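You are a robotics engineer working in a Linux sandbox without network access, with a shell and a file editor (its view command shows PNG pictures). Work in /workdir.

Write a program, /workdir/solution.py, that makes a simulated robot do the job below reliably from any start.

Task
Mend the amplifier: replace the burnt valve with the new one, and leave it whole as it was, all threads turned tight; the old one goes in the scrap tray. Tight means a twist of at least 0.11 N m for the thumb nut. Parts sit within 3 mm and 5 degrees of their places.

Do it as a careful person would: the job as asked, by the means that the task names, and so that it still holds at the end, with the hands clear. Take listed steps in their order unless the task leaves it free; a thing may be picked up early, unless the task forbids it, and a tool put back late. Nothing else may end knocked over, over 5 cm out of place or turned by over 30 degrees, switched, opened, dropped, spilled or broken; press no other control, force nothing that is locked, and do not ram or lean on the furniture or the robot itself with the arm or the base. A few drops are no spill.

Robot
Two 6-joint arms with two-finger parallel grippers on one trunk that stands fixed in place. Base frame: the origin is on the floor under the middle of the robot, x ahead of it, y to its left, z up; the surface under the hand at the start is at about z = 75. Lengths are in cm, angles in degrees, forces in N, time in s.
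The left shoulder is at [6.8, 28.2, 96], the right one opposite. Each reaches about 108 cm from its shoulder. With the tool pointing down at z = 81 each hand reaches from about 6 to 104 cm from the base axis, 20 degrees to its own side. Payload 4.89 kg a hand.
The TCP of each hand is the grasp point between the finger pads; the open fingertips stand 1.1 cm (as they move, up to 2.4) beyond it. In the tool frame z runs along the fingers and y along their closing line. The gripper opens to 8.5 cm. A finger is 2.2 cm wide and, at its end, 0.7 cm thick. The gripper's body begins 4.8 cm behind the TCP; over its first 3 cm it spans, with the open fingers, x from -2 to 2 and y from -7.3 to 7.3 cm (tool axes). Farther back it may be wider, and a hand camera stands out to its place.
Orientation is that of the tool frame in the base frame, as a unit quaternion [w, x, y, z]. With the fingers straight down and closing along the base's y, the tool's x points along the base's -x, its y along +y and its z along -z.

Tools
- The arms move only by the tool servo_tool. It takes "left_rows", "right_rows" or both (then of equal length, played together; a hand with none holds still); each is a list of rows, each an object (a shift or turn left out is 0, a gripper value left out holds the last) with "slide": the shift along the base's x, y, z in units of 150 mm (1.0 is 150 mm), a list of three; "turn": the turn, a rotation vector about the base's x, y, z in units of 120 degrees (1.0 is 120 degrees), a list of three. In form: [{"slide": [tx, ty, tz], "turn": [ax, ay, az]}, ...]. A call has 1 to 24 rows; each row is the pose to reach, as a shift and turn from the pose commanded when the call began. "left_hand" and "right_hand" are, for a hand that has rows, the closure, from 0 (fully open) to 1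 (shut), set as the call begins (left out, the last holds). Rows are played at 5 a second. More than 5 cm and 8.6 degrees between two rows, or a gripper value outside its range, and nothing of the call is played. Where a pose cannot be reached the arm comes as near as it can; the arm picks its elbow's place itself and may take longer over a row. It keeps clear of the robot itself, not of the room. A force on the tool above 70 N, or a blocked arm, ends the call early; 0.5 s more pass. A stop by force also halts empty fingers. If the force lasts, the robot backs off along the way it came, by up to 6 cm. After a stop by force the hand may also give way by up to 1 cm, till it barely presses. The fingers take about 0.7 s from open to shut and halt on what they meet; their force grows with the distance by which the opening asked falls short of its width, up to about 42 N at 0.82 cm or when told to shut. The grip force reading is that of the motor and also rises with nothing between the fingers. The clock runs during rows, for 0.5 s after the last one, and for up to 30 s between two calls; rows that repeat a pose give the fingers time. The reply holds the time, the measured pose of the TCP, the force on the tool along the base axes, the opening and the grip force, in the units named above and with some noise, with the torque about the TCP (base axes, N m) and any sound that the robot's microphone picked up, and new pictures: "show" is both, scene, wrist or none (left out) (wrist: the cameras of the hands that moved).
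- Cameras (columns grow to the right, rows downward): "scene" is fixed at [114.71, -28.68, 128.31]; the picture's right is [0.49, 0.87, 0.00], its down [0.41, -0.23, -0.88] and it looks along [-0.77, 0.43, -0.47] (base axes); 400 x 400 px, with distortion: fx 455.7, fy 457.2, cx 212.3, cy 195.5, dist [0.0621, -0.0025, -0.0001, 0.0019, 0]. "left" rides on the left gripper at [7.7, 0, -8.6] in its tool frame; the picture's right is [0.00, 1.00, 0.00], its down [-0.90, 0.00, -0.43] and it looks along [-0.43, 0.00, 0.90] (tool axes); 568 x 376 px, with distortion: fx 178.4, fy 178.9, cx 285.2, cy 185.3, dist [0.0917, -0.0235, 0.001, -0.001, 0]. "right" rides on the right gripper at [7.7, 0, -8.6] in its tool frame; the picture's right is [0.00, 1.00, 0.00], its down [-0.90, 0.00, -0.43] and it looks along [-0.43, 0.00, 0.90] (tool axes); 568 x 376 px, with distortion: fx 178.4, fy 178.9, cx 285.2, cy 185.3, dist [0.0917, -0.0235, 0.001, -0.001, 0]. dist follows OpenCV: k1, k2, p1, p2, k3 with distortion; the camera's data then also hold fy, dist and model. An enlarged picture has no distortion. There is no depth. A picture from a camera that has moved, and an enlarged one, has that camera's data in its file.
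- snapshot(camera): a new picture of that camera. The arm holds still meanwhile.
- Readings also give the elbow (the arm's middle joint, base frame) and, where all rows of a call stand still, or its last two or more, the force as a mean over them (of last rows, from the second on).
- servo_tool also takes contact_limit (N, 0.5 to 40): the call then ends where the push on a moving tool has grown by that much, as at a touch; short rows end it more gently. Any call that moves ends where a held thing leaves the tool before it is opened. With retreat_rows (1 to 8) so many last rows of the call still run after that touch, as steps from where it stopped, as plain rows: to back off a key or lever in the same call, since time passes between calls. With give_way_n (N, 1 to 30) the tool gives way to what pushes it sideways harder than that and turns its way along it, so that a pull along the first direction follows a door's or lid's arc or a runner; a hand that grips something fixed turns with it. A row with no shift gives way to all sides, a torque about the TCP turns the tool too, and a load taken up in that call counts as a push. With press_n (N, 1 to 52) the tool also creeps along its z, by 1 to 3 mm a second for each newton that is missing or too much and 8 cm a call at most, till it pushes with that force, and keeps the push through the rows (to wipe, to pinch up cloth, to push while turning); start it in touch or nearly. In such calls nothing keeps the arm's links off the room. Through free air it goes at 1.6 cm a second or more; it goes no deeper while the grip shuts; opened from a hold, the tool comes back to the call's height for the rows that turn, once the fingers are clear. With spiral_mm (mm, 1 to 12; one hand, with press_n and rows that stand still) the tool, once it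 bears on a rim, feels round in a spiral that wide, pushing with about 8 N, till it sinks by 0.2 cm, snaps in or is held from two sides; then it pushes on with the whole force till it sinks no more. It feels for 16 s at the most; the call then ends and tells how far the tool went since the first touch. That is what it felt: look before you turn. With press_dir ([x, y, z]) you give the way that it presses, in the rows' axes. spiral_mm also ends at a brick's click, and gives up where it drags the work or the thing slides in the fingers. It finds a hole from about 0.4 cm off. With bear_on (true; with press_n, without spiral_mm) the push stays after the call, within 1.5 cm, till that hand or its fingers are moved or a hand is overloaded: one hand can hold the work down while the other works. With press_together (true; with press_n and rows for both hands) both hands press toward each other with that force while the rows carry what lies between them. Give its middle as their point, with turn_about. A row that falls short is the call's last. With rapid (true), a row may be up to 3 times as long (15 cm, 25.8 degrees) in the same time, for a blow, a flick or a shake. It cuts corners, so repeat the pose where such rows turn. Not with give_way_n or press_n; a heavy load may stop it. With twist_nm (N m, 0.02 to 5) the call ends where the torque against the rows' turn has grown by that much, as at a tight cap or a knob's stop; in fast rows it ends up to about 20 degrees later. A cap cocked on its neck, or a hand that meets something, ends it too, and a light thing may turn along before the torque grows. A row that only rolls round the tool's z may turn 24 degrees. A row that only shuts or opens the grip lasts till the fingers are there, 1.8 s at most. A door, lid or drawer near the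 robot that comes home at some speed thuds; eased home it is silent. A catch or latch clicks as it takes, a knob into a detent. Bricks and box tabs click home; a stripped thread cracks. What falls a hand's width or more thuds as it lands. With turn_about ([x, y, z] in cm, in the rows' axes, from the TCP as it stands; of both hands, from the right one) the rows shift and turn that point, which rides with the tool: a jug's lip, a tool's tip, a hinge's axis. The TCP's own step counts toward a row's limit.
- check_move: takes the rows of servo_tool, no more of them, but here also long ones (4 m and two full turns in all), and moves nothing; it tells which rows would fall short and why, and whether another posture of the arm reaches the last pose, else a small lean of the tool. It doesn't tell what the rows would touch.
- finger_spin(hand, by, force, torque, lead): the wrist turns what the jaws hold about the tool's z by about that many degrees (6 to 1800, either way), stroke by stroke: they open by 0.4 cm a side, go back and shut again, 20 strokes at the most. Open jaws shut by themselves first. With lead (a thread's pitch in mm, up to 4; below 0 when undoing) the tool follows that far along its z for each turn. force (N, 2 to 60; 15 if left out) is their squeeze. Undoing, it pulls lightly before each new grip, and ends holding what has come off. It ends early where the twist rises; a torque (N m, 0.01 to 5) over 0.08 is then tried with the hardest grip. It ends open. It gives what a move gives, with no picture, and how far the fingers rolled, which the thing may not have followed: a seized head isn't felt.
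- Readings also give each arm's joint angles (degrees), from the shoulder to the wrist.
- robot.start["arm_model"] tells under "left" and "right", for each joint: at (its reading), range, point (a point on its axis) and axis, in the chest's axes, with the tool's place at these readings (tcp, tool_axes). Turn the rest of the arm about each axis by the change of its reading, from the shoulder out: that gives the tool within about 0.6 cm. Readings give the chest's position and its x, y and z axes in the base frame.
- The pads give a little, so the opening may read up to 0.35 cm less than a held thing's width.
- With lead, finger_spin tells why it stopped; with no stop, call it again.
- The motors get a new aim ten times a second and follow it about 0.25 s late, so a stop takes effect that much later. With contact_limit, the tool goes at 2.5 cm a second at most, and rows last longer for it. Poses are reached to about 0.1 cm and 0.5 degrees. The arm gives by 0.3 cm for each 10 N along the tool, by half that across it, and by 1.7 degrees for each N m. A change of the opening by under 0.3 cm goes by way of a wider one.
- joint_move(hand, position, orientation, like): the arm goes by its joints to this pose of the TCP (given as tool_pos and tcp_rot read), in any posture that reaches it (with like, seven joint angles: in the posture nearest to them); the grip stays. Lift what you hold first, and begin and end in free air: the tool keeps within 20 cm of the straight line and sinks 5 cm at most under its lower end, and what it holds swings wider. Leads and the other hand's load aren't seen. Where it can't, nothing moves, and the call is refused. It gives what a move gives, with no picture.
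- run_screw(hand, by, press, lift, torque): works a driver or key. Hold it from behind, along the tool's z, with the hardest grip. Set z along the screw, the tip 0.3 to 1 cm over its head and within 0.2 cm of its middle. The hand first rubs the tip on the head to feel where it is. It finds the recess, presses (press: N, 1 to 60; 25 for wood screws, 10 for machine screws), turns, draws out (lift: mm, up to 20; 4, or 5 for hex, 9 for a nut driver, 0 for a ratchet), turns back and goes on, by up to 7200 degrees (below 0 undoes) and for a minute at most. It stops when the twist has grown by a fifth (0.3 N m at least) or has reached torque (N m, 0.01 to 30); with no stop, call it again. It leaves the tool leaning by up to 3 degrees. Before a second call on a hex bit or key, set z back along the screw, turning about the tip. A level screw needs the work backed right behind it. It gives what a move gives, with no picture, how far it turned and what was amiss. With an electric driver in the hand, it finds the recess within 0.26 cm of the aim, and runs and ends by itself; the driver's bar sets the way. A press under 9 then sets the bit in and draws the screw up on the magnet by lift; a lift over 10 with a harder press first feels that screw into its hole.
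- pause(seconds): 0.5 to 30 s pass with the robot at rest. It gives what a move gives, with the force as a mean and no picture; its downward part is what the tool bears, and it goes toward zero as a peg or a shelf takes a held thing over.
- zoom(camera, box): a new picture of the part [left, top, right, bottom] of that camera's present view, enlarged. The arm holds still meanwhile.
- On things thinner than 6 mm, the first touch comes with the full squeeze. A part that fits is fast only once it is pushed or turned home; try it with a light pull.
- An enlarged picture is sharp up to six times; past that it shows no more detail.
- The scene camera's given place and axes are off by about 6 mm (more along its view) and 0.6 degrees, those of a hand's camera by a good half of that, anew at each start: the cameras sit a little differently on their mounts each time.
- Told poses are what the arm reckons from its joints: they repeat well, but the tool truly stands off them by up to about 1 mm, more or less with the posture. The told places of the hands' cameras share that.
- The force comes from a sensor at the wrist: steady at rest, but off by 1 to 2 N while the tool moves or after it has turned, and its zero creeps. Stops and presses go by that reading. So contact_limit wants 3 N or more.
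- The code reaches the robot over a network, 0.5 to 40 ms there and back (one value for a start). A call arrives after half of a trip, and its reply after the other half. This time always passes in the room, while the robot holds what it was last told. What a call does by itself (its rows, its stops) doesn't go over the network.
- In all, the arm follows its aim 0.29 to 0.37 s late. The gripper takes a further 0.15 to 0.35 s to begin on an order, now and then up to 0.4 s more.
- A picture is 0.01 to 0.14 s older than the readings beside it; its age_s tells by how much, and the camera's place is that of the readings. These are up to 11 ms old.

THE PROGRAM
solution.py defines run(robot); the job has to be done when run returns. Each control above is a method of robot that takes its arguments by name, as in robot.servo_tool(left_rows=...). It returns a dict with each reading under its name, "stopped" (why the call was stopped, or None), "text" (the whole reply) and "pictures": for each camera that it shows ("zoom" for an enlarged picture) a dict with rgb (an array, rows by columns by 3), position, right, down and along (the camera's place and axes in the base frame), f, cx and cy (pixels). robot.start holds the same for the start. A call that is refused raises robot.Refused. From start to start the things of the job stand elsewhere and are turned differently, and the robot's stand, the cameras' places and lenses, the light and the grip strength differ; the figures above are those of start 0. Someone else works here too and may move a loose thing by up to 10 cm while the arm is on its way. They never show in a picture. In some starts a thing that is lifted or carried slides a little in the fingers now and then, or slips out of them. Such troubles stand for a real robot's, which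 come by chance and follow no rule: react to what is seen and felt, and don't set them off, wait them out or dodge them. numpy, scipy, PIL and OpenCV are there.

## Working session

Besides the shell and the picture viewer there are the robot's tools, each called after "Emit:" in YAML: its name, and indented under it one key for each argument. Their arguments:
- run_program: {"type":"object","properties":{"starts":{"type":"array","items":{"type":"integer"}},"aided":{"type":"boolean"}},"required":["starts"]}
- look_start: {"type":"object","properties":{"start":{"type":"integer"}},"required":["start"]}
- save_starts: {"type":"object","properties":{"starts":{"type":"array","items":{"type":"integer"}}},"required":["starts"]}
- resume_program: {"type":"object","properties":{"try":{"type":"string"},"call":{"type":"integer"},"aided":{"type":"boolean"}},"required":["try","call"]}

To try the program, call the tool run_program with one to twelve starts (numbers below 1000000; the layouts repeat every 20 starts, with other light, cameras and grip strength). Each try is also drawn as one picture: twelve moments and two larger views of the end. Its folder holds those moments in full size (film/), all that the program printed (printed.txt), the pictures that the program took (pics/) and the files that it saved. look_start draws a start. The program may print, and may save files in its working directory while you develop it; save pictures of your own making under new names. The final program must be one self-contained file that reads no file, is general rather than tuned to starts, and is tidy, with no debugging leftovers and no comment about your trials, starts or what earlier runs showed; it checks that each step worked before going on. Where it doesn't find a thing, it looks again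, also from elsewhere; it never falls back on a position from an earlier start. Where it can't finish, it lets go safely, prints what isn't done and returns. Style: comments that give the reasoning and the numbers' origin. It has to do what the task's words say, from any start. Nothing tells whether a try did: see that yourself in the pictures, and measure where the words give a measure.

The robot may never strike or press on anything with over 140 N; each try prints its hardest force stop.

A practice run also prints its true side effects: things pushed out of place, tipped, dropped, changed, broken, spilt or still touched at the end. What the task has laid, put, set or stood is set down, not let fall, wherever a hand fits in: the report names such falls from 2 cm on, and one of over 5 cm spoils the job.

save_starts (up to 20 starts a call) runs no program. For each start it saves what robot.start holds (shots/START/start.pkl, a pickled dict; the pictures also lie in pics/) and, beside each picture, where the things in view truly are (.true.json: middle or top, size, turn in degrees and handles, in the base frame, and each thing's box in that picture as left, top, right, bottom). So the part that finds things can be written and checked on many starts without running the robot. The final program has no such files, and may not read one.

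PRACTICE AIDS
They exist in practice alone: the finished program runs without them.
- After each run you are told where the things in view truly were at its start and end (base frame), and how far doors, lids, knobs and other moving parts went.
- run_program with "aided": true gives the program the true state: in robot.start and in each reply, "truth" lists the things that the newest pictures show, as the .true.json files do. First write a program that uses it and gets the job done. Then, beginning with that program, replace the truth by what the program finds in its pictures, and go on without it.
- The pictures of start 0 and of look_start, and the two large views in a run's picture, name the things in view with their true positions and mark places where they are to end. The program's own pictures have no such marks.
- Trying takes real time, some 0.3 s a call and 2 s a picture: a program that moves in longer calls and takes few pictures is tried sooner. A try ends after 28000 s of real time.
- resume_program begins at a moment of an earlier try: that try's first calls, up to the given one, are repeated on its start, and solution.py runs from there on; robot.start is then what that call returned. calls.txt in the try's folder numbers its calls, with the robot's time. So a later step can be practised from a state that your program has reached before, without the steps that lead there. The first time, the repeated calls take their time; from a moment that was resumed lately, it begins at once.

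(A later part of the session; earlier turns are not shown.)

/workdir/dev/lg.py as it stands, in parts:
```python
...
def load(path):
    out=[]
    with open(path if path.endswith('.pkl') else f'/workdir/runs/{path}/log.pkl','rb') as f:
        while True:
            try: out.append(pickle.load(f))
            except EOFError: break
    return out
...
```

Emit:
run_program:
  starts: [212,213,214,215,216,217,218,219,220,221,222,223]

```text
start 212: the program ran to its end; ended at 1461 s after 443 calls; force stops 0; side effects: none; picture: runs/038_start212/film.png
truly, at the start (base frame, cm): valve guard middle [61.0, 3.0, 87.2], turned -90.0 degrees; new valve middle [74.4, 10.7, 77.8], turned -113.0 degrees; power valve middle [61.0, 7.4, 83.1], turned -90.0 degrees; power valve middle [61.0, -1.4, 83.1], turned -90.0 degrees; screening can middle [61.0, 3.0, 82.7], turned -90.0 degrees; thumb nut middle [61.0, 11.5, 88.7], turned -90.0 degrees; thumb nut middle [61.0, -5.5, 88.7], turned -90.0 degrees; burnt valve middle [61.0, 3.0, 82.2], turned -90.0 degrees; scrap top [65.0, -17.0, 75.4], turned -90.0 degrees; valve holder middle [65.0, 20.0, 76.2], turned -90.0 degrees; amplifier middle [64.0, 3.0, 81.9], turned -90.0 degrees; scrap tray middle [65.0, -17.0, 76.4], turned -90.0 degrees; marker middle [75.8, 24.8, 75.7], turned -86.0 degrees; charger switch middle [80.7, 18.6, 78.0], turned to -12.0 degrees (shut -12.0, open 12.0); drive middle [81.8, 34.0, 80.8], turned -90.0 degrees
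truly, at the end (base frame, cm): valve guard middle [60.9, 3.0, 87.2], turned -90.0 degrees; new valve middle [60.9, 3.0, 82.2], turned 169.0 degrees; power valve middle [61.0, 7.4, 83.1], turned -90.0 degrees; power valve middle [61.0, -1.4, 83.1], turned -90.0 degrees; screening can middle [61.0, 3.0, 82.7], turned -90.0 degrees; thumb nut middle [61.0, 11.5, 88.7], turned -66.0 degrees; thumb nut middle [61.0, -5.5, 88.7], turned -69.0 degrees; burnt valve middle [64.9, -17.0, 76.5], turned -75.0 degrees; scrap top [65.0, -17.0, 75.4], turned -90.0 degrees; valve holder middle [65.0, 20.0, 76.2], turned -90.0 degrees
truly, parts that move: charger switch turns from -12 (shut) to 12 (open) degrees: -12 at the start, -12 to -12 on the way, -12 at the end; second spring contact slides from 0 (shut) to 4 (open) mm: -0 at the start, -0 to -0 on the way, -0 at the end; first spring contact slides from 0 (shut) to 4 (open) mm: -0 at the start, -0 to -0 on the way, -0 at the end; copy button slides from 0 (shut) to 2 (open) mm: -0 at the start, -0 to -0 on the way, -0 at the end; dock switch turns from -12 (shut) to 12 (open) degrees: -12 at the start, -12 to -12 on the way, -12 at the end
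The left nut has borne a twist of 0.27 N m.
The right nut has borne a twist of 0.22 N m.
The amplifier is mended.

start 213: the program ran to its end; ended at 1444 s after 448 calls; force stops 0; side effects: none; picture: runs/038_start213/film.png
truly, at the start (base frame, cm): valve guard middle [66.0, 13.0, 87.2], turned -90.0 degrees; new valve middle [80.0, 21.1, 77.8], turned -67.0 degrees; power valve middle [66.0, 17.4, 83.1], turned -90.0 degrees; power valve middle [66.0, 8.6, 83.1], turned -90.0 degrees; screening can middle [66.0, 13.0, 82.7], turned -90.0 degrees; thumb nut middle [66.0, 21.5, 88.7], turned -90.0 degrees; thumb nut middle [66.0, 4.5, 88.7], turned -90.0 degrees; burnt valve middle [66.0, 13.0, 82.2], turned -90.0 degrees; scrap top [70.0, -7.0, 75.4], turned -90.0 degrees; scrap tray middle [70.0, -7.0, 76.4], turned -90.0 degrees
truly, at the end (base frame, cm): valve guard middle [66.0, 13.0, 87.2], turned -90.0 degrees; new valve middle [66.0, 13.0, 82.1], turned -160.0 degrees; power valve middle [66.0, 17.4, 83.1], turned -90.0 degrees; power valve middle [66.0, 8.6, 83.1], turned -90.0 degrees; screening can middle [66.0, 13.0, 82.7], turned -81.0 degrees; thumb nut middle [66.0, 21.5, 88.7], turned -66.0 degrees; thumb nut middle [66.0, 4.5, 88.7], turned 48.0 degrees; burnt valve middle [69.8, -6.2, 76.4], turned -76.0 degrees; scrap top [70.0, -7.0, 75.4], turned -90.0 degrees
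truly, parts that move: charger switch turns from -12 (shut) to 12 (open) degrees: -12 at the start, -12 to -12 on the way, -12 at the end; second spring contact slides from 0 (shut) to 4 (open) mm: -0 at the start, -0 to -0 on the way, -0 at the end; first spring contact slides from 0 (shut) to 4 (open) mm: -0 at the start, -0 to -0 on the way, -0 at the end; copy button slides from 0 (shut) to 2 (open) mm: -0 at the start, -0 to -0 on the way, -0 at the end; dock switch turns from -12 (shut) to 12 (open) degrees: -12 at the start, -12 to -12 on the way, -12 at the end
The left nut has borne a twist of 0.22 N m.
The right nut has borne a twist of 0.20 N m.
The amplifier is mended.

start 214: the program ran to its end; ended at 1498 s after 433 calls; force stops 0; side effects: none; picture: runs/038_start214/film.png
truly, at the start (base frame, cm): valve guard middle [66.0, 13.0, 87.2], turned -90.0 degrees; new valve middle [75.8, 32.8, 77.8], turned -170.0 degrees; power valve middle [66.0, 17.4, 83.1], turned -90.0 degrees; power valve middle [66.0, 8.6, 83.1], turned -90.0 degrees; screening can middle [66.0, 13.0, 82.7], turned -90.0 degrees; thumb nut middle [66.0, 21.5, 88.7], turned -90.0 degrees; thumb nut middle [66.0, 4.5, 88.7], turned -90.0 degrees; burnt valve middle [66.0, 13.0, 82.2], turned -90.0 degrees; scrap top [66.9, -5.3, 75.4], turned -130.0 degrees; valve holder middle [70.0, 30.0, 76.2], turned -90.0 degrees; amplifier middle [69.0, 13.0, 81.9], turned -90.0 degrees; scrap tray middle [66.9, -5.3, 76.4], turned -130.0 degrees
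truly, at the end (base frame, cm): valve guard middle [66.0, 13.1, 87.2], turned -90.0 degrees; new valve middle [66.0, 13.0, 82.1], turned -166.0 degrees; power valve middle [65.9, 17.4, 83.1], turned -90.0 degrees; power valve middle [66.0, 8.6, 83.1], turned -90.0 degrees; screening can middle [66.0, 13.0, 82.7], turned -90.0 degrees; thumb nut middle [65.9, 21.5, 88.7], turned -55.0 degrees; thumb nut middle [66.0, 4.5, 88.7], turned -108.0 degrees; burnt valve middle [66.2, -4.9, 76.4], turned -61.0 degrees; scrap top [66.9, -5.3, 75.4], turned -130.0 degrees
truly, parts that move: second spring contact slides from 0 (shut) to 4 (open) mm: -0 at the start, -0 to -0 on the way, -0 at the end; charger switch turns from -12 (shut) to 12 (open) degrees: -12 at the start, -12 to -12 on the way, -12 at the end; first spring contact slides from 0 (shut) to 4 (open) mm: -0 at the start, -0 to -0 on the way, -0 at the end; copy button slides from 0 (shut) to 2 (open) mm: -0 at the start, -0 to -0 on the way, -0 at the end; dock switch turns from -12 (shut) to 12 (open) degrees: -12 at the start, -12 to -12 on the way, -12 at the end
The left nut has borne a twist of 0.24 N m.
The right nut has borne a twist of 0.31 N m.
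The amplifier is mended.

start 215: the program ran to its end; ended at 1498 s after 453 calls; force stops 0; side effects: none; picture: runs/038_start215/film.png
truly, at the start (base frame, cm): valve guard middle [81.0, 3.0, 87.2], turned -90.0 degrees; new valve middle [73.0, 16.4, 77.8], turned -166.0 degrees; power valve middle [81.0, 7.4, 83.1], turned -90.0 degrees; power valve middle [81.0, -1.4, 83.1], turned -90.0 degrees; screening can middle [81.0, 3.0, 82.7], turned -90.0 degrees; thumb nut middle [81.0, 11.5, 88.7], turned -90.0 degrees; thumb nut middle [81.0, -5.5, 88.7], turned -90.0 degrees; burnt valve middle [81.0, 3.0, 82.2], turned -90.0 degrees; scrap top [85.0, -17.0, 75.4], turned -90.0 degrees
truly, at the end (base frame, cm): valve guard middle [81.0, 3.0, 87.2], turned -90.0 degrees; new valve middle [81.0, 3.0, 82.2], turned -163.0 degrees; power valve middle [81.0, 7.4, 83.1], turned -90.0 degrees; power valve middle [81.0, -1.4, 83.1], turned -90.0 degrees; screening can middle [81.0, 3.0, 82.7], turned -90.0 degrees; thumb nut middle [81.0, 11.5, 88.7], turned -70.0 degrees; thumb nut middle [81.0, -5.5, 88.7], turned -115.0 degrees; burnt valve middle [84.8, -17.1, 76.5], turned -76.0 degrees; scrap top [85.0, -17.0, 75.4], turned -90.0 degrees
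truly, parts that move: charger switch turns from -12 (shut) to 12 (open) degrees: -12 at the start, -12 to -12 on the way, -12 at the end; second spring contact slides from 0 (shut) to 4 (open) mm: -0 at the start, -0 to -0 on the way, -0 at the end; first spring contact slides from 0 (shut) to 4 (open) mm: -0 at the start, -0 to -0 on the way, -0 at the end; dock switch turns from -12 (shut) to 12 (open) degrees: -12 at the start, -12 to -12 on the way, -12 at the end
The left nut has borne a twist of 0.18 N m.
The right nut has borne a twist of 0.20 N m.
The amplifier is mended.

start 216: the program ran to its end; ended at 1482 s after 484 calls; force stops 0; side effects: none; picture: runs/038_start216/film.png
truly, at the start (base frame, cm): valve guard middle [76.0, 3.0, 87.2], turned -90.0 degrees; new valve middle [68.5, 16.2, 77.8], turned -95.0 degrees; power valve middle [76.0, 7.4, 83.1], turned -90.0 degrees; power valve middle [76.0, -1.4, 83.1], turned -90.0 degrees; screening can middle [76.0, 3.0, 82.7], turned -90.0 degrees; thumb nut middle [76.0, 11.5, 88.7], turned -90.0 degrees; thumb nut middle [76.0, -5.5, 88.7], turned -90.0 degrees; burnt valve middle [76.0, 3.0, 82.2], turned -90.0 degrees; scrap top [80.0, -17.0, 75.4], turned -90.0 degrees; scrap tray middle [80.0, -17.0, 76.4], turned -90.0 degrees
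truly, at the end (base frame, cm): valve guard middle [76.0, 3.1, 87.2], turned -91.0 degrees; new valve middle [76.0, 3.0, 82.2], turned -91.0 degrees; power valve middle [76.0, 7.4, 83.1], turned -90.0 degrees; power valve middle [76.0, -1.4, 83.1], turned -90.0 degrees; screening can middle [76.0, 3.0, 82.7], turned -90.0 degrees; thumb nut middle [76.0, 11.5, 88.7], turned -65.0 degrees; thumb nut middle [76.0, -5.5, 88.7], turned -72.0 degrees; burnt valve middle [79.8, -17.2, 76.5], turned 105.0 degrees; scrap top [80.0, -17.0, 75.4], turned -90.0 degrees
truly, parts that move: charger switch turns from -12 (shut) to 12 (open) degrees: -12 at the start, -12 to -12 on the way, -12 at the end; second spring contact slides from 0 (shut) to 4 (open) mm: -0 at the start, -0 to -0 on the way, -0 at the end; first spring contact slides from 0 (shut) to 4 (open) mm: -0 at the start, -0 to -0 on the way, -0 at the end; copy button slides from 0 (shut) to 2 (open) mm: -0 at the start, -0 to -0 on the way, -0 at the end; dock switch turns from -12 (shut) to 12 (open) degrees: -12 at the start, -12 to -12 on the way, -12 at the end
The left nut has borne a twist of 0.23 N m.
The right nut has borne a twist of 0.21 N m.
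The amplifier is mended.

start 217: the program ran to its end; ended at 1526 s after 508 calls; force stops 0; side effects: none; picture: runs/038_start217/film.png
truly, at the start (base frame, cm): valve guard middle [61.0, 8.0, 87.2], turned -90.0 degrees; new valve middle [52.5, 0.7, 77.8], turned 147.0 degrees; power valve middle [61.0, 12.4, 83.1], turned -90.0 degrees; power valve middle [61.0, 3.6, 83.1], turned -90.0 degrees; screening can middle [61.0, 8.0, 82.7], turned -90.0 degrees; thumb nut middle [61.0, 16.5, 88.7], turned -90.0 degrees; thumb nut middle [61.0, -0.5, 88.7], turned -90.0 degrees; burnt valve middle [61.0, 8.0, 82.2], turned -90.0 degrees; scrap top [65.0, -12.0, 75.4], turned -90.0 degrees; scrap tray middle [65.0, -12.0, 76.4], turned -90.0 degrees; drive middle [81.8, 39.0, 80.8], turned -90.0 degrees; valve holder middle [65.0, 25.0, 76.2], turned -90.0 degrees; marker middle [75.8, 29.8, 75.7], turned -86.0 degrees; drive middle [86.0, 39.0, 80.8], turned -90.0 degrees; charger switch middle [80.7, 23.6, 78.0], turned to -12.0 degrees (shut -12.0, open 12.0); amplifier middle [64.0, 8.0, 81.9], turned -90.0 degrees
truly, at the end (base frame, cm): valve guard middle [60.9, 8.0, 87.2], turned -90.0 degrees; new valve middle [61.0, 8.0, 82.1], turned 153.0 degrees; power valve middle [61.0, 12.4, 83.1], turned -90.0 degrees; power valve middle [60.9, 3.6, 83.1], turned -90.0 degrees; screening can middle [61.0, 8.0, 82.7], turned -98.0 degrees; thumb nut middle [61.0, 16.5, 88.7], turned -53.0 degrees; thumb nut middle [60.9, -0.5, 88.7], turned -21.0 degrees; burnt valve middle [64.7, -12.0, 76.5], turned 105.0 degrees; scrap top [65.0, -12.0, 75.4], turned -90.0 degrees; valve holder middle [65.0, 25.0, 76.2], turned -90.0 degrees
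truly, parts that move: charger switch turns from -12 (shut) to 12 (open) degrees: -12 at the start, -12 to -12 on the way, -12 at the end; copy button slides from 0 (shut) to 2 (open) mm: -0 at the start, -0 to -0 on the way, -0 at the end; second spring contact slides from 0 (shut) to 4 (open) mm: -0 at the start, -0 to -0 on the way, -0 at the end; first spring contact slides from 0 (shut) to 4 (open) mm: -0 at the start, -0 to -0 on the way, -0 at the end; dock switch turns from -12 (shut) to 12 (open) degrees: -12 at the start, -12 to -12 on the way, -12 at the end
the guard is not where it was; trying again
The left nut has borne a twist of 0.22 N m.
The right nut has borne a twist of 0.25 N m.
The amplifier is mended.

start 218: the program ran to its end; ended at 1498 s after 467 calls; force stops 0; side effects: none; picture: runs/038_start218/film.png
truly, at the start (base frame, cm): valve guard middle [71.0, 3.0, 87.2], turned -90.0 degrees; new valve middle [69.2, 16.4, 77.8], turned 33.0 degrees; power valve middle [71.0, 7.4, 83.1], turned -90.0 degrees; power valve middle [71.0, -1.4, 83.1], turned -90.0 degrees; screening can middle [71.0, 3.0, 82.7], turned -90.0 degrees; thumb nut middle [71.0, 11.5, 88.7], turned -90.0 degrees; thumb nut middle [71.0, -5.5, 88.7], turned -90.0 degrees; burnt valve middle [71.0, 3.0, 82.2], turned -90.0 degrees; scrap top [75.0, -17.0, 75.4], turned -90.0 degrees; valve holder middle [75.0, 20.0, 76.2], turned -90.0 degrees; amplifier middle [74.0, 3.0, 81.9], turned -90.0 degrees
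truly, at the end (base frame, cm): valve guard middle [71.0, 2.9, 87.2], turned -90.0 degrees; new valve middle [71.0, 3.0, 82.1], turned 26.0 degrees; power valve middle [71.0, 7.4, 83.1], turned -90.0 degrees; power valve middle [71.0, -1.4, 83.1], turned -90.0 degrees; screening can middle [71.0, 3.0, 82.7], turned -90.0 degrees; thumb nut middle [71.0, 11.5, 88.7], turned -66.0 degrees; thumb nut middle [71.0, -5.5, 88.7], turned -87.0 degrees; burnt valve middle [74.9, -17.1, 76.5], turned 105.0 degrees; scrap top [75.0, -17.0, 75.4], turned -90.0 degrees
truly, parts that move: charger switch turns from -12 (shut) to 12 (open) degrees: -12 at the start, -12 to -12 on the way, -12 at the end; second spring contact slides from 0 (shut) to 4 (open) mm: -0 at the start, -0 to -0 on the way, -0 at the end; first spring contact slides from 0 (shut) to 4 (open) mm: -0 at the start, -0 to -0 on the way, -0 at the end; copy button slides from 0 (shut) to 2 (open) mm: -0 at the start, -0 to -0 on the way, -0 at the end; dock switch turns from -12 (shut) to 12 (open) degrees: -12 at the start, -12 to -12 on the way, -12 at the end
The left nut has borne a twist of 0.24 N m.
The right nut has borne a twist of 0.21 N m.
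The amplifier is mended.

start 219: the program ran to its end; ended at 1462 s after 430 calls; force stops 0; side effects: none; picture: runs/038_start219/film.png
truly, at the start (base frame, cm): valve guard middle [61.0, 13.0, 87.2], turned -90.0 degrees; new valve middle [58.0, 28.6, 77.8], turned -69.0 degrees; power valve middle [61.0, 17.4, 83.1], turned -90.0 degrees; power valve middle [61.0, 8.6, 83.1], turned -90.0 degrees; screening can middle [61.0, 13.0, 82.7], turned -90.0 degrees; thumb nut middle [61.0, 21.5, 88.7], turned -90.0 degrees; thumb nut middle [61.0, 4.5, 88.7], turned -90.0 degrees; burnt valve middle [61.0, 13.0, 82.2], turned -90.0 degrees; scrap top [65.0, -7.0, 75.4], turned -90.0 degrees; valve holder middle [65.0, 30.0, 76.2], turned -90.0 degrees; drive middle [81.8, 44.0, 80.8], turned -90.0 degrees; marker middle [75.8, 34.9, 75.7], turned -86.0 degrees; drive middle [86.0, 44.0, 80.8], turned -90.0 degrees; charger switch middle [80.7, 28.6, 78.0], turned to -12.0 degrees (shut -12.0, open 12.0); pen middle [75.9, 55.4, 75.4], turned -93.0 degrees; amplifier middle [64.0, 13.0, 81.9], turned -90.0 degrees
truly, at the end (base frame, cm): valve guard middle [61.0, 13.0, 87.2], turned -90.0 degrees; new valve middle [61.0, 13.0, 82.2], turned -67.0 degrees; power valve middle [61.0, 17.4, 83.1], turned -90.0 degrees; power valve middle [61.0, 8.6, 83.1], turned -90.0 degrees; screening can middle [61.0, 13.0, 82.7], turned -90.0 degrees; thumb nut middle [61.0, 21.5, 88.7], turned -108.0 degrees; thumb nut middle [61.0, 4.5, 88.7], turned -71.0 degrees; burnt valve middle [64.8, -6.7, 76.5], turned -76.0 degrees; scrap top [65.0, -7.0, 75.4], turned -90.0 degrees; valve holder middle [65.0, 30.0, 76.2], turned -90.0 degrees
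truly, parts that move: charger switch turns from -12 (shut) to 12 (open) degrees: -12 at the start, -12 to -12 on the way, -12 at the end; second spring contact slides from 0 (shut) to 4 (open) mm: -0 at the start, -0 to -0 on the way, -0 at the end; first spring contact slides from 0 (shut) to 4 (open) mm: -0 at the start, -0 to -0 on the way, -0 at the end; dock switch turns from -12 (shut) to 12 (open) degrees: -12 at the start, -12 to -12 on the way, -12 at the end
The left nut has borne a twist of 0.29 N m.
The right nut has borne a twist of 0.22 N m.
The amplifier is mended.

start 220: the program ran to its end; ended at 1512 s after 430 calls; force stops 0; side effects: none; picture: runs/038_start220/film.png
truly, at the start (base frame, cm): valve guard middle [61.0, 13.0, 87.2], turned -90.0 degrees; new valve middle [58.7, 28.5, 77.8], turned -166.0 degrees; power valve middle [61.0, 17.4, 83.1], turned -90.0 degrees; power valve middle [61.0, 8.6, 83.1], turned -90.0 degrees; screening can middle [61.0, 13.0, 82.7], turned -90.0 degrees; thumb nut middle [61.0, 21.5, 88.7], turned -90.0 degrees; thumb nut middle [61.0, 4.5, 88.7], turned -90.0 degrees; burnt valve middle [61.0, 13.0, 82.2], turned -90.0 degrees; scrap top [65.0, -7.0, 75.4], turned -90.0 degrees; scrap tray middle [65.0, -7.0, 76.4], turned -90.0 degrees; valve holder middle [65.0, 30.0, 76.2], turned -90.0 degrees; drive middle [81.8, 44.0, 80.8], turned -90.0 degrees; marker middle [75.8, 34.9, 75.7], turned -86.0 degrees; charger switch middle [80.7, 28.6, 78.0], turned to -12.0 degrees (shut -12.0, open 12.0); amplifier middle [64.0, 13.0, 81.9], turned -90.0 degrees; drive middle [86.0, 44.0, 80.8], turned -90.0 degrees
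truly, at the end (base frame, cm): valve guard middle [61.1, 13.0, 87.2], turned -90.0 degrees; new valve middle [61.0, 13.0, 82.1], turned -167.0 degrees; power valve middle [61.0, 17.4, 83.1], turned -90.0 degrees; power valve middle [61.0, 8.6, 83.1], turned -90.0 degrees; screening can middle [61.0, 13.0, 82.7], turned -90.0 degrees; thumb nut middle [61.0, 21.5, 88.7], turned -108.0 degrees; thumb nut middle [61.0, 4.5, 88.7], turned -75.0 degrees; burnt valve middle [64.9, -7.0, 76.5], turned -75.0 degrees; scrap top [65.0, -7.0, 75.4], turned -90.0 degrees; valve holder middle [65.0, 30.0, 76.2], turned -90.0 degrees
truly, parts that move: charger switch turns from -12 (shut) to 12 (open) degrees: -12 at the start, -12 to -12 on the way, -12 at the end; copy button slides from 0 (shut) to 2 (open) mm: -0 at the start, -0 to -0 on the way, -0 at the end; second spring contact slides from 0 (shut) to 4 (open) mm: -0 at the start, -0 to -0 on the way, -0 at the end; first spring contact slides from 0 (shut) to 4 (open) mm: -0 at the start, -0 to -0 on the way, -0 at the end; dock switch turns from -12 (shut) to 12 (open) degrees: -12 at the start, -12 to -12 on the way, -12 at the end
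The left nut has borne a twist of 0.24 N m.
The right nut has borne a twist of 0.25 N m.
The amplifier is mended.

start 221: the program ran to its end; ended at 1483 s after 473 calls; force stops 0; side effects: none; picture: runs/038_start221/film.png
truly, at the start (base frame, cm): valve guard middle [66.0, 8.0, 87.2], turned -90.0 degrees; new valve middle [64.0, 32.0, 77.8], turned -64.0 degrees; power valve middle [66.0, 12.4, 83.1], turned -90.0 degrees; power valve middle [66.0, 3.6, 83.1], turned -90.0 degrees; screening can middle [66.0, 8.0, 82.7], turned -90.0 degrees; thumb nut middle [66.0, 16.5, 88.7], turned -90.0 degrees; thumb nut middle [66.0, -0.5, 88.7], turned -90.0 degrees; burnt valve middle [66.0, 8.0, 82.2], turned -90.0 degrees; scrap top [70.0, -12.0, 75.4], turned -90.0 degrees; valve holder middle [70.0, 25.0, 76.2], turned -90.0 degrees; scrap tray middle [70.0, -12.0, 76.4], turned -90.0 degrees; drive middle [86.8, 39.0, 80.8], turned -90.0 degrees; marker middle [80.8, 29.9, 75.7], turned -86.0 degrees; amplifier middle [69.0, 8.0, 81.9], turned -90.0 degrees; pen middle [80.9, 50.4, 75.4], turned -93.0 degrees; charger switch middle [85.7, 23.6, 78.0], turned to -12.0 degrees (shut -12.0, open 12.0)
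truly, at the end (base frame, cm): valve guard middle [66.0, 8.0, 87.2], turned -90.0 degrees; new valve middle [66.0, 8.0, 82.2], turned -74.0 degrees; power valve middle [66.0, 12.4, 83.1], turned -90.0 degrees; power valve middle [66.0, 3.6, 83.1], turned -90.0 degrees; screening can middle [66.0, 8.0, 82.7], turned -90.0 degrees; thumb nut middle [66.0, 16.5, 88.7], turned -91.0 degrees; thumb nut middle [66.0, -0.5, 88.7], turned -68.0 degrees; burnt valve middle [69.8, -12.1, 76.5], turned 106.0 degrees
truly, parts that move: charger switch turns from -12 (shut) to 12 (open) degrees: -12 at the start, -12 to -12 on the way, -12 at the end; second spring contact slides from 0 (shut) to 4 (open) mm: -0 at the start, -0 to -0 on the way, -0 at the end; first spring contact slides from 0 (shut) to 4 (open) mm: -0 at the start, -0 to -0 on the way, -0 at the end; copy button slides from 0 (shut) to 2 (open) mm: -0 at the start, -0 to -0 on the way, -0 at the end; dock switch turns from -12 (shut) to 12 (open) degrees: -12 at the start, -12 to -12 on the way, -12 at the end
the right nut slipped out of the fingers; trying again
The left nut has borne a twist of 0.24 N m.
The right nut has borne a twist of 0.21 N m.
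The amplifier is mended.

start 222: the program ran to its end; ended at 1481 s after 459 calls; force stops 0; side effects: none; picture: runs/038_start222/film.png
truly, at the start (base frame, cm): valve guard middle [76.0, 8.0, 87.2], turned -90.0 degrees; new valve middle [69.0, 26.0, 77.8], turned -72.0 degrees; power valve middle [76.0, 12.4, 83.1], turned -90.0 degrees; power valve middle [76.0, 3.6, 83.1], turned -90.0 degrees; screening can middle [76.0, 8.0, 82.7], turned -90.0 degrees; thumb nut middle [76.0, 16.5, 88.7], turned -90.0 degrees; thumb nut middle [76.0, -0.5, 88.7], turned -90.0 degrees; burnt valve middle [76.0, 8.0, 82.2], turned -90.0 degrees; scrap top [80.0, -12.0, 75.4], turned -90.0 degrees; valve holder middle [80.0, 25.0, 76.2], turned -90.0 degrees; amplifier middle [79.0, 8.0, 81.9], turned -90.0 degrees; marker middle [90.8, 29.8, 75.7], turned -86.0 degrees; charger switch middle [95.7, 23.6, 78.0], turned to -12.0 degrees (shut -12.0, open 12.0); drive middle [96.8, 39.0, 80.8], turned -90.0 degrees
truly, at the end (base frame, cm): valve guard middle [76.0, 8.0, 87.2], turned -90.0 degrees; new valve middle [76.0, 8.0, 82.1], turned -77.0 degrees; power valve middle [76.0, 12.4, 83.1], turned -90.0 degrees; power valve middle [76.0, 3.6, 83.1], turned -90.0 degrees; screening can middle [76.0, 8.0, 82.7], turned -90.0 degrees; thumb nut middle [76.0, 16.5, 88.7], turned -69.0 degrees; thumb nut middle [76.0, -0.5, 88.7], turned -5.0 degrees; burnt valve middle [80.0, -12.7, 76.4], turned 107.0 degrees; scrap top [80.0, -12.0, 75.4], turned -90.0 degrees
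truly, parts that move: charger switch turns from -12 (shut) to 12 (open) degrees: -12 at the start, -12 to -12 on the way, -12 at the end; second spring contact slides from 0 (shut) to 4 (open) mm: -0 at the start, -0 to -0 on the way, -0 at the end; first spring contact slides from 0 (shut) to 4 (open) mm: -0 at the start, -0 to -0 on the way, -0 at the end; dock switch turns from -12 (shut) to 12 (open) degrees: -12 at the start, -12 to -12 on the way, -12 at the end
The left nut has borne a twist of 0.26 N m.
The right nut has borne a twist of 0.24 N m.
The amplifier is mended.

start 223: the program ran to its end; ended at 1546 s after 464 calls; force stops 0; side effects: none; picture: runs/038_start223/film.png
truly, at the start (base frame, cm): valve guard middle [71.0, 18.0, 87.2], turned -90.0 degrees; new valve middle [65.7, 35.2, 77.8], turned -170.0 degrees; power valve middle [71.0, 22.4, 83.1], turned -90.0 degrees; power valve middle [71.0, 13.6, 83.1], turned -90.0 degrees; screening can middle [71.0, 18.0, 82.7], turned -90.0 degrees; thumb nut middle [71.0, 26.5, 88.7], turned -90.0 degrees; thumb nut middle [71.0, 9.5, 88.7], turned -90.0 degrees; burnt valve middle [71.0, 18.0, 82.2], turned -90.0 degrees; scrap top [75.0, -2.0, 75.4], turned -90.0 degrees; scrap tray middle [75.0, -2.0, 76.4], turned -90.0 degrees; valve holder middle [75.0, 35.0, 76.2], turned -90.0 degrees
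truly, at the end (base frame, cm): valve guard middle [71.0, 18.0, 87.2], turned -90.0 degrees; new valve middle [71.0, 18.0, 82.2], turned -172.0 degrees; power valve middle [71.0, 22.4, 83.1], turned -90.0 degrees; power valve middle [71.0, 13.6, 83.1], turned -90.0 degrees; screening can middle [71.0, 18.0, 82.7], turned -90.0 degrees; thumb nut middle [71.0, 26.5, 88.7], turned -56.0 degrees; thumb nut middle [71.0, 9.5, 88.7], turned 25.0 degrees; burnt valve middle [75.0, -2.0, 76.5], turned 105.0 degrees; scrap top [75.0, -2.0, 75.4], turned -90.0 degrees
truly, parts that move: charger switch turns from -12 (shut) to 12 (open) degrees: -12 at the start, -12 to -12 on the way, -12 at the end; second spring contact slides from 0 (shut) to 4 (open) mm: -0 at the start, -0 to -0 on the way, -0 at the end; first spring contact slides from 0 (shut) to 4 (open) mm: -0 at the start, -0 to -0 on the way, -0 at the end; copy button slides from 0 (shut) to 2 (open) mm: -0 at the start, -0 to -0 on the way, -0 at the end; dock switch turns from -12 (shut) to 12 (open) degrees: -12 at the start, -12 to -12 on the way, -12 at the end
The left nut has borne a twist of 0.20 N m.
The right nut has borne a twist of 0.27 N m.
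The amplifier is mended.
```

View /workdir/runs/038_start221/film.png

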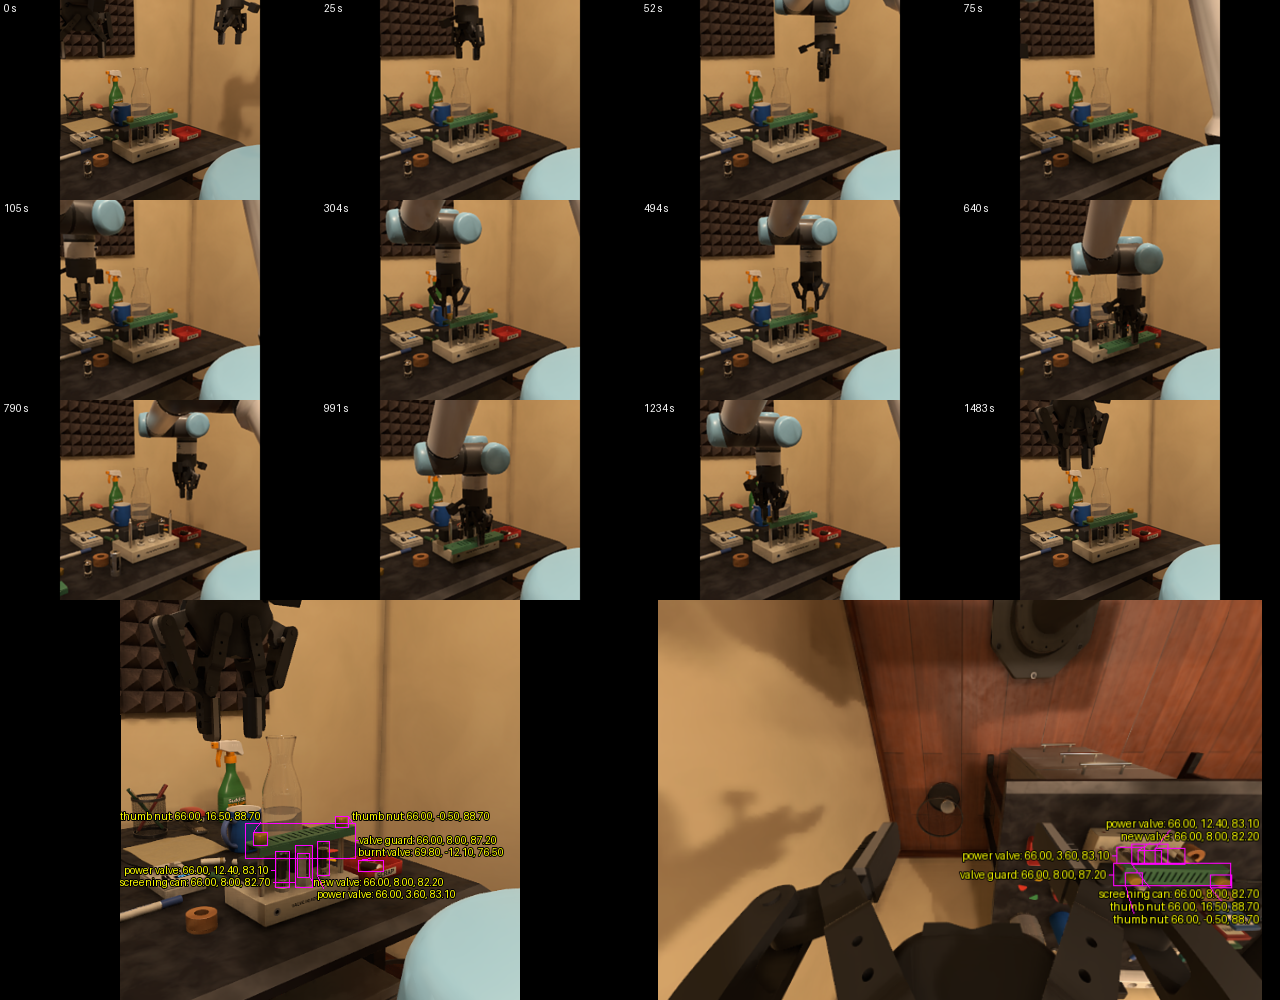

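```bash
cd /workdir && ls runs/037_start70 runs/037_start70/pics | head -30; grep -n "STEP\|inspect new valve\|inspect can\|glance new valve\|glance can\|check_hold" runs/037_start70/events.txt | head -80; cat dev/mont.py
```

```text
runs/037_start70:
calls.txt
events.txt
film
film.png
log.pkl
pics
printed.txt
solution.py
state_1.pkl
state_10.pkl
state_11.pkl
state_2.pkl
state_3.pkl
state_4.pkl
state_5.pkl
state_6.pkl
state_7.pkl
state_8.pkl
state_9.pkl

runs/037_start70/pics:
000_left.json
000_left.png
000_right.json
000_right.png
000_scene.json
000_scene.png
007_zoom.json
007_zoom.png
1:   0    0.0 STEP 0
17:  57   92.2  inspect new valve [72.28 36.64 75.03 y0.0 t0.0]
22:  65  107.4 STEP 1
36:  80  311.6 check_hold 
45:  91  335.0 STEP 2
59: 105  542.1 check_hold 
68: 117  570.8 STEP 3
78: 127  586.7 check_hold 
87: 139  628.6 STEP 4
91: 141  635.4  glance can
94: 144  639.0  glance can 1.40
98: 148  642.6 check_hold 
107: 159  674.5 STEP 5
124: 178  707.1  check_hold 
142: 209  759.5 STEP 6
156: 216  776.6   glance new valve
159: 219  780.2   glance new valve 1.40
162: 223  784.5  check_hold 
168: 230  806.9  check_hold 
174: 239  820.7  inspect new valve [70.99 13.03 79.33 y-0.1 t0.0]
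179: 247  831.0 STEP 7
193: 254  847.8   glance can
196: 257  851.4   glance can 1.40
199: 261  854.8  check_hold 
205: 266  875.1  check_hold 
210: 276  890.8  inspect can [71.01 13.02 79.23 y-0.2 t0.0]
215: 284  901.2 STEP 8
261: 327  988.7  check_hold 
267: 334 1025.2  check_hold 
277: 350 1048.1 STEP 9
295: 362 1070.0   check_hold 
301: 366 1082.8   check_hold 
320: 406 1272.0 STEP 10
338: 418 1292.1   check_hold 
344: 424 1310.7   check_hold 
363: 468 1504.1 STEP 11
import sys,glob,os
from PIL import Image, ImageDraw
def mont(files,out,n=3,scale=1.0):
    ims=[Image.open(f).convert('RGB') for f in files]
    w=int(max(i.width for i in ims)*scale);h=int(max(i.height for i in ims)*scale)
    im=Image.new('RGB',(w*n,h*((len(ims)+n-1)//n)))
    for k,i in enumerate(ims):
        i=i.resize((int(i.width*scale),int(i.height*scale)),Image.LANCZOS)
        ImageDraw.Draw(i).text((3,3),os.path.basename(files[k]),fill=(255,255,0))
        im.paste(i,((k%n)*w,(k//n)*h))
    im.save(out)
if __name__=='__main__':
    mont(sys.argv[4:],sys.argv[1],int(sys.argv[2]),float(sys.argv[3]))
```

```bash
cd /workdir && P=runs/037_start70/pics; ls $P | grep png | tr '\n' ' '; python dev/mont.py view/key.png 3 0.85 $P/059_zoom.png $P/062_zoom.png $P/217_zoom.png $P/220_zoom.png $P/231_zoom.png $P/241_zoom.png $P/255_zoom.png $P/258_zoom.png $P/278_zoom.png
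```

```text
000_left.png 000_right.png 000_scene.png 007_zoom.png 010_zoom.png 014_zoom.png 018_zoom.png 022_zoom.png 024_zoom.png 026_zoom.png 030_zoom.png 033_zoom.png 036_zoom.png 040_zoom.png 042_zoom.png 046_zoom.png 050_zoom.png 052_zoom.png 056_zoom.png 060_zoom.png 064_zoom.png 067_zoom.png 071_zoom.png 074_zoom.png 077_zoom.png 081_zoom.png 084_zoom.png 088_zoom.png 101_zoom.png 116_zoom.png 120_zoom.png 131_zoom.png 147_zoom.png 150_zoom.png 154_zoom.png 169_zoom.png 172_zoom.png 176_zoom.png 191_zoom.png 194_zoom.png 197_zoom.png 201_zoom.png 204_zoom.png 208_zoom.png 218_zoom.png 225_zoom.png 228_zoom.png 231_zoom.png 233_zoom.png 236_zoom.png 239_zoom.png 243_zoom.png 245_zoom.png 248_zoom.png 251_zoom.png 255_zoom.png 263_zoom.png 273_zoom.png 276_zoom.png 279_zoom.png 282_zoom.png 284_zoom.png 288_zoom.png 291_zoom.png 295_zoom.png 300_zoom.png 312_zoom.png 315_zoom.png 318_zoom.png 321_zoom.png 323_zoom.png 328_zoom.png 332_zoom.png 335_zoom.png 338_zoom.png 341_zoom.png 344_zoom.png 347_zoom.png 349_zoom.png 351_zoom.png 356_zoom.png 359_zoom.png 363_zoom.png 371_zoom.png 380_zoom.png 383_zoom.png 386_zoom.png 388_zoom.png 392_zoom.png 395_zoom.png 400_zoom.png 404_zoom.png 428_zoom.png 435_zoom.png 439_zoom.png 442_zoom.png 445_zoom.png 447_zoom.png 451_zoom.png 454_zoom.png 458_zoom.png 464_zoom.png 484_zoom.png 500_zoom.png 504_zoom.png 507_zoom.png 510_zoom.png Traceback (most recent call last):
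  File "/workdir/dev/mont.py", line 13, in <module>
    mont(sys.argv[4:],sys.argv[1],int(sys.argv[2]),float(sys.argv[3]))
    ~~~~^^^^^^^^^^^^^^^^^^^^^^^^^^^^^^^^^^^^^^^^^^^^^^^^^^^^^^^^^^^^^^
  File "/workdir/dev/mont.py", line 4, in mont
    ims=[Image.open(f).convert('RGB') for f in files]
         ~~~~~~~~~~^^^
    fp = builtins.open(filename, "rb")
FileNotFoundError: [Errno 2] No such file or directory: 'runs/037_start70/pics/059_zoom.png'
```

```bash
cd /workdir && P=runs/037_start70/pics; python dev/mont.py view/key.png 3 0.85 $P/064_zoom.png $P/067_zoom.png $P/233_zoom.png $P/236_zoom.png $P/251_zoom.png $P/255_zoom.png $P/273_zoom.png $P/288_zoom.png $P/315_zoom.png
```

```text
(no output)
```

View /workdir/view/key.png

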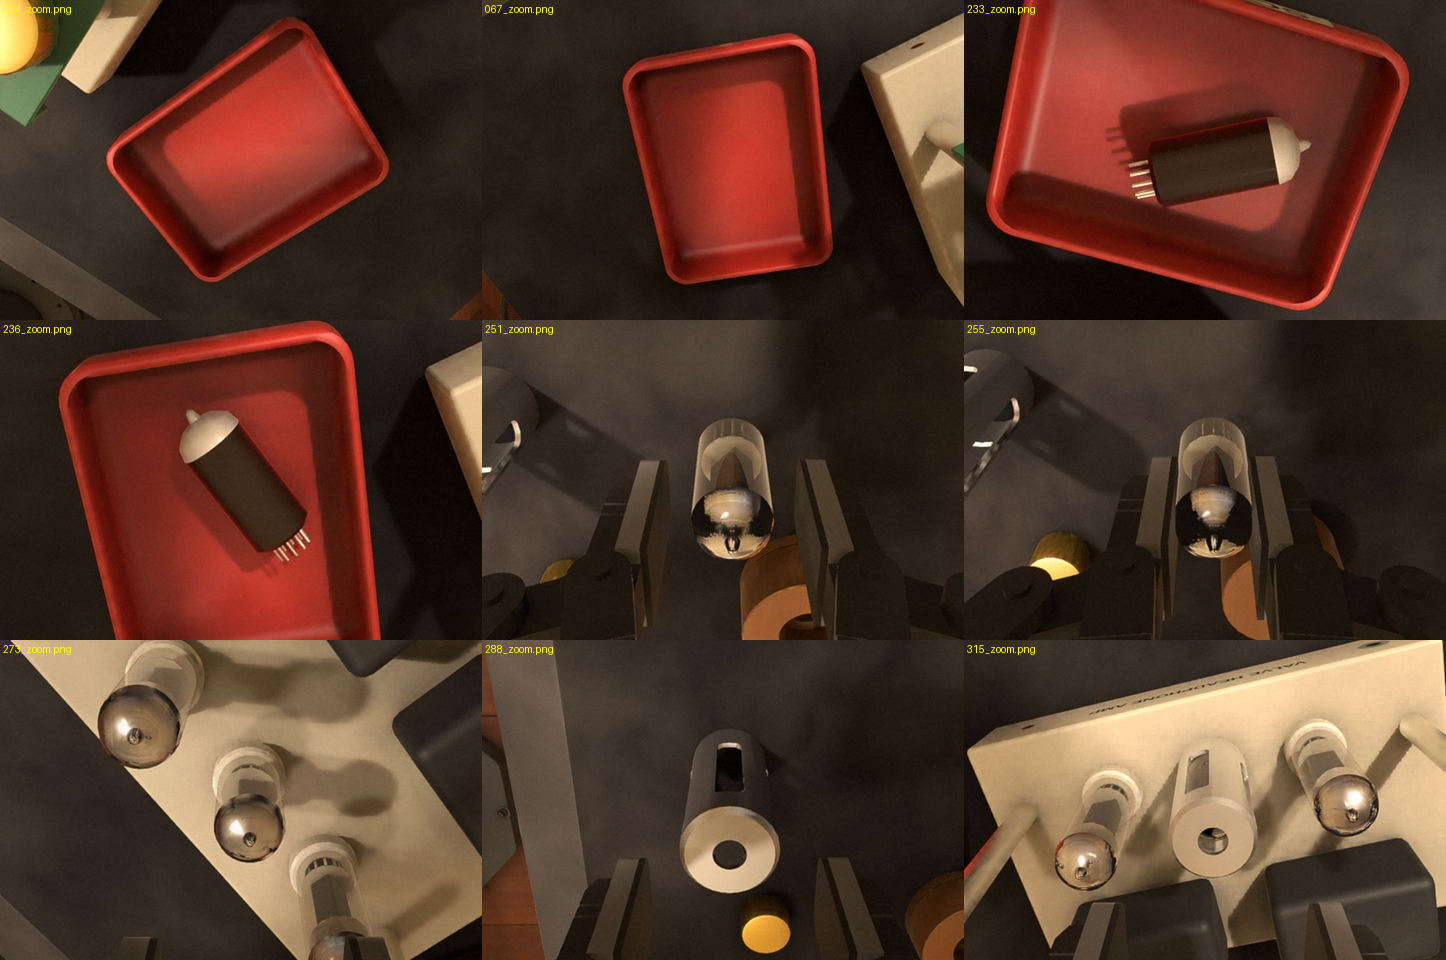

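```bash
cd /workdir && cat dev/lg.py | head -30; python - <<'E'
import pickle
for s in (67,70,72):
    f=open(f'/workdir/runs/037_start{s}/log.pkl','rb'); n=-1; last=None
    print('start',s)
    while True:
        try: name,ctx,kw,d=pickle.load(f)
        except EOFError: break
        n+=1
        for t in d.get('truth') or []:
            if t['name']=='screening can':
                cur=(tuple(round(x,0) for x in t['centre']),round(t['yaw']))
                if cur!=last: print('  ',n,ctx,t['centre'],t['yaw'],t.get('tilt'))
                last=cur
E
```

```text
import pickle,sys,numpy as np,cv2
def load(path):
    out=[]
    with open(path if path.endswith('.pkl') else f'/workdir/runs/{path}/log.pkl','rb') as f:
        while True:
            try: out.append(pickle.load(f))
            except EOFError: break
    return out
def pic(d,cam=None):
    ps=d['pictures']; p=dict(ps[cam] if cam else list(ps.values())[0]); p['rgb']=cv2.imdecode(p['rgb'],1)
    for k in ('position','right','down','along'): p[k]=np.array(p[k],float)
    return p
if __name__=='__main__':
    L=load(sys.argv[1]); t0,t1=float(sys.argv[2]),float(sys.argv[3]); names=sys.argv[4:]
    for i,(n,tag,kw,d) in enumerate(L):
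        if t0<=d.get('clock',-1)<=t1:
            s='right' if 'right_rows' in kw or kw.get('hand')=='right' or kw.get('camera')=='right' else 'left'
            k={a:(len(b) if 'rows' in a else (round(b,2) if isinstance(b,float) else b)) for a,b in kw.items() if a not in('box','camera')}
            print(i,n[:5],tag,k,d['clock'],d[s+'_tool_pos'],'F',d[s+'_wrist_force'],'w',d[s+'_width'],'g',d[s+'_gripper_force'],(d['stopped'] or '')[:60],[l for l in d['text'].split('\n') if 'heard' in l],[(t['centre'],t['tilt']) for t in d.get('truth',[]) if t['name'] in names])
start 67
   0  [66.0, -2.0, 82.7] -90.0 0
   197 take:can [66.0, -2.0, 84.2] -90.0 0
   199 park:can/carry [66.0, -2.0, 89.7] -90.0 0
   200 park:can/carry [73.0, -2.0, 89.6] -90.0 0
   201 park:can/carry [73.0, -2.0, 88.3] -90.0 0
   202 park:can/carry [74.5, 9.0, 88.4] -90.0 0
   203 park:can/carry [74.5, 9.0, 85.1] -90.0 0
   204 park:can/carry [74.4, 21.0, 85.1] -90.0 0
   206 park:can/set_down [74.5, 21.0, 79.5] -99.0 0
   207 park:can/set_down [74.5, 21.0, 78.5] -99.0 0
   314 seat:can/take:can [74.6, 21.0, 78.5] -99.0 0
   315 seat:can/take:can [74.5, 21.0, 80.0] -99.0 0
   317 seat:can/carry [74.6, 21.0, 85.0] -99.0 0
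   318 seat:can/carry [74.6, 12.0, 85.0] -99.0 0
   319 seat:can/carry [74.6, 12.0, 88.4] -99.0 0
   320 seat:can/carry [72.9, -2.1, 88.3] -99.0 0
   321 seat:can/carry [73.0, -2.1, 89.6] -99.0 0
   322 seat:can/carry [66.0, -2.0, 89.6] -99.0 1
   325 seat:can [66.0, -2.0, 83.9] -99.0 1
   330 seat:can [66.0, -2.0, 82.7] -99.0 0
start 70
   0  [71.0, 13.0, 82.7] -90.0 0
   148 take:can [70.9, 12.9, 84.2] -90.0 0
   150 park:can/carry [70.9, 13.0, 89.6] -90.0 0
   151 park:can/carry [63.9, 12.9, 89.6] -90.0 0
   152 park:can/carry [63.9, 12.9, 81.8] -90.0 0
   153 park:can/carry [64.4, 25.6, 81.8] -90.0 0
   154 park:can/carry [64.5, 37.6, 81.6] -90.0 0
   156 park:can/set_down [64.4, 37.6, 79.4] -90.0 0
   157 park:can/set_down [64.4, 37.6, 78.5] -90.0 0
   261 seat:can/take:can [64.5, 37.5, 79.9] -90.0 1
   263 seat:can/carry [64.5, 37.5, 81.7] -90.0 0
   264 seat:can/carry [64.0, 13.0, 81.8] -80.0 0
   265 seat:can/carry [64.0, 13.0, 89.7] -80.0 0
   266 seat:can/carry [71.0, 13.0, 89.7] -80.0 0
   269 seat:can [71.0, 13.0, 83.9] -80.0 0
   274 seat:can [71.0, 13.0, 82.7] -80.0 0
start 72
   0  [61.0, 3.0, 82.7] -90.0 0
   148 take:can [61.1, 3.0, 84.1] -90.0 0
   150 park:can/carry [61.0, 3.1, 89.6] -90.0 0
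   151 park:can/carry [68.0, 3.1, 89.6] -101.0 0
   152 park:can/carry [68.0, 3.1, 88.3] -101.0 0
   153 park:can/carry [69.5, 28.1, 88.4] -104.0 0
   154 park:can/carry [69.5, 28.1, 80.0] -104.0 0
   155 park:can/carry [69.5, 35.1, 80.0] -104.0 0
   157 park:can/set_down [69.5, 35.1, 79.4] -104.0 0
   158 park:can/set_down [69.5, 35.1, 78.5] -104.0 0
   265 seat:can/take:can [69.5, 35.1, 79.9] -104.0 1
   267 seat:can/carry [69.5, 28.1, 79.9] -104.0 0
   268 seat:can/carry [69.5, 28.1, 88.2] -104.0 0
   269 seat:can/carry [68.0, 3.0, 88.2] -104.0 0
   270 seat:can/carry [68.0, 3.1, 89.5] -104.0 0
   271 seat:can/carry [61.1, 3.0, 89.5] -104.0 0
   274 seat:can [61.1, 3.0, 84.2] -105.0 1
   281 seat:can [61.0, 3.0, 82.7] -105.0 0
```

```bash
cd /workdir && ls shots | head -30; ls shots/0 shots/0/pics; python - <<'E'
import json,glob
f=sorted(glob.glob('/workdir/shots/0/pics/*scene*.true.json'))[0]
d=json.load(open(f))
for t in (d if isinstance(d,list) else d.get('things',d)):
    print(t)
E
```

```text
0
1
10
11
12
13
14
15
16
17
18
19
2
3
4
5
6
7
8
9
shots/0:
pics
start.pkl

shots/0/pics:
000_left.json
000_left.png
000_left.true.json
000_right.json
000_right.png
000_right.true.json
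000_scene.json
000_scene.png
000_scene.true.json
{'name': 'valve guard', 'centre': [61.0, 13.0, 87.2], 'size': [20.0, 4.4, 1.5], 'yaw': -90.0, 'tilt': 0, 'foot_top_z': [86.5, 88.0], 'box': [216, 200, 327, 247]}
{'name': 'new valve', 'centre': [58.7, 28.5, 77.8], 'size': [2.1, 2.1, 5.7], 'yaw': -166.0, 'tilt': 0, 'foot_top_z': [75.0, 80.7], 'box': [321, 225, 334, 245]}
{'name': 'power valve', 'centre': [61.0, 17.4, 83.1], 'size': [2.1, 2.1, 7.5], 'yaw': -90.0, 'tilt': 0, 'foot_top_z': [79.3, 86.8], 'box': [284, 225, 298, 252]}
{'name': 'power valve', 'centre': [61.0, 8.6, 83.1], 'size': [2.1, 2.1, 7.5], 'yaw': -90.0, 'tilt': 0, 'foot_top_z': [79.3, 86.8], 'box': [244, 238, 257, 266]}
{'name': 'screening can', 'centre': [61.0, 13.0, 82.7], 'size': [3.0, 3.0, 7.0], 'yaw': -90.0, 'tilt': 0, 'foot_top_z': [79.2, 86.2], 'box': [262, 222, 280, 263]}
{'name': 'thumb nut', 'centre': [61.0, 21.5, 88.7], 'size': [2.2, 2.2, 1.5], 'yaw': -90.0, 'tilt': 0, 'foot_top_z': [88.0, 89.5], 'box': [306, 195, 319, 208]}
{'name': 'thumb nut', 'centre': [61.0, 4.5, 88.7], 'size': [2.2, 2.2, 1.5], 'yaw': -90.0, 'tilt': 0, 'foot_top_z': [88.0, 89.5], 'box': [223, 219, 237, 234]}
{'name': 'burnt valve', 'centre': [61.0, 13.0, 82.2], 'size': [2.1, 2.1, 5.7], 'yaw': -90.0, 'tilt': 0, 'foot_top_z': [79.3, 85.0], 'box': [264, 235, 278, 256]}
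{'name': 'scrap', 'top': [65.0, -7.0, 75.4], 'size': [10.4, 7.9], 'yaw': -90.0}
{'name': 'valve holder', 'centre': [65.0, 30.0, 76.2], 'size': [4.8, 4.8, 2.5], 'yaw': -90.0, 'tilt': 0, 'foot_top_z': [75.0, 77.5], 'box': [341, 245, 369, 270]}
{'name': 'scrap tray', 'centre': [65.0, -7.0, 76.4], 'size': [11.0, 8.5, 2.8], 'yaw': -90.0, 'tilt': 0, 'foot_top_z': [75.0, 77.8], 'box': [138, 292, 221, 360]}
{'name': 'amplifier', 'centre': [64.0, 13.0, 81.9], 'size': [20.0, 12.5, 13.9], 'yaw': -90.0, 'tilt': 0, 'foot_top_z': [75.0, 88.9], 'box': [213, 220, 349, 327]}
{'name': 'marker', 'centre': [75.8, 34.9, 75.7], 'size': [13.3, 1.7, 1.5], 'yaw': -86.0, 'tilt': 11, 'foot_top_z': [74.8, 76.6], 'box': [390, 275, 427, 301]}
{'name': 'charger switch', 'centre': [80.7, 28.6, 78.0], 'handles': [[81.3, 28.6, 78.5]], 'moves': 'turns', 'axis': [0.0, 1.0, 0.0], 'pivot': [80.8, 28.6, 77.7], 'now': -12.0, 'shut_open': [-12.0, 12.0], 'box': [414, 297, 427, 307]}
{'name': 'drive', 'centre': [81.8, 44.0, 80.8], 'size': [7.0, 1.0, 10.0], 'yaw': -90.0, 'tilt': 0, 'foot_top_z': [75.8, 85.8]}
{'name': 'guitar pick', 'centre': [76.9, -6.9, 75.1], 'size': [2.4, 2.9, 0.1], 'yaw': -90.0, 'tilt': 0, 'foot_top_z': [75.0, 75.1], 'box': [211, 379, 229, 395]}
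```

```bash
cd /workdir && P=runs/037_start70/pics; python dev/mont.py view/key2.png 3 0.85 $P/147_zoom.png $P/150_zoom.png $P/154_zoom.png $P/169_zoom.png $P/172_zoom.png $P/176_zoom.png $P/263_zoom.png $P/295_zoom.png $P/300_zoom.png
```

```text
(no output)
```

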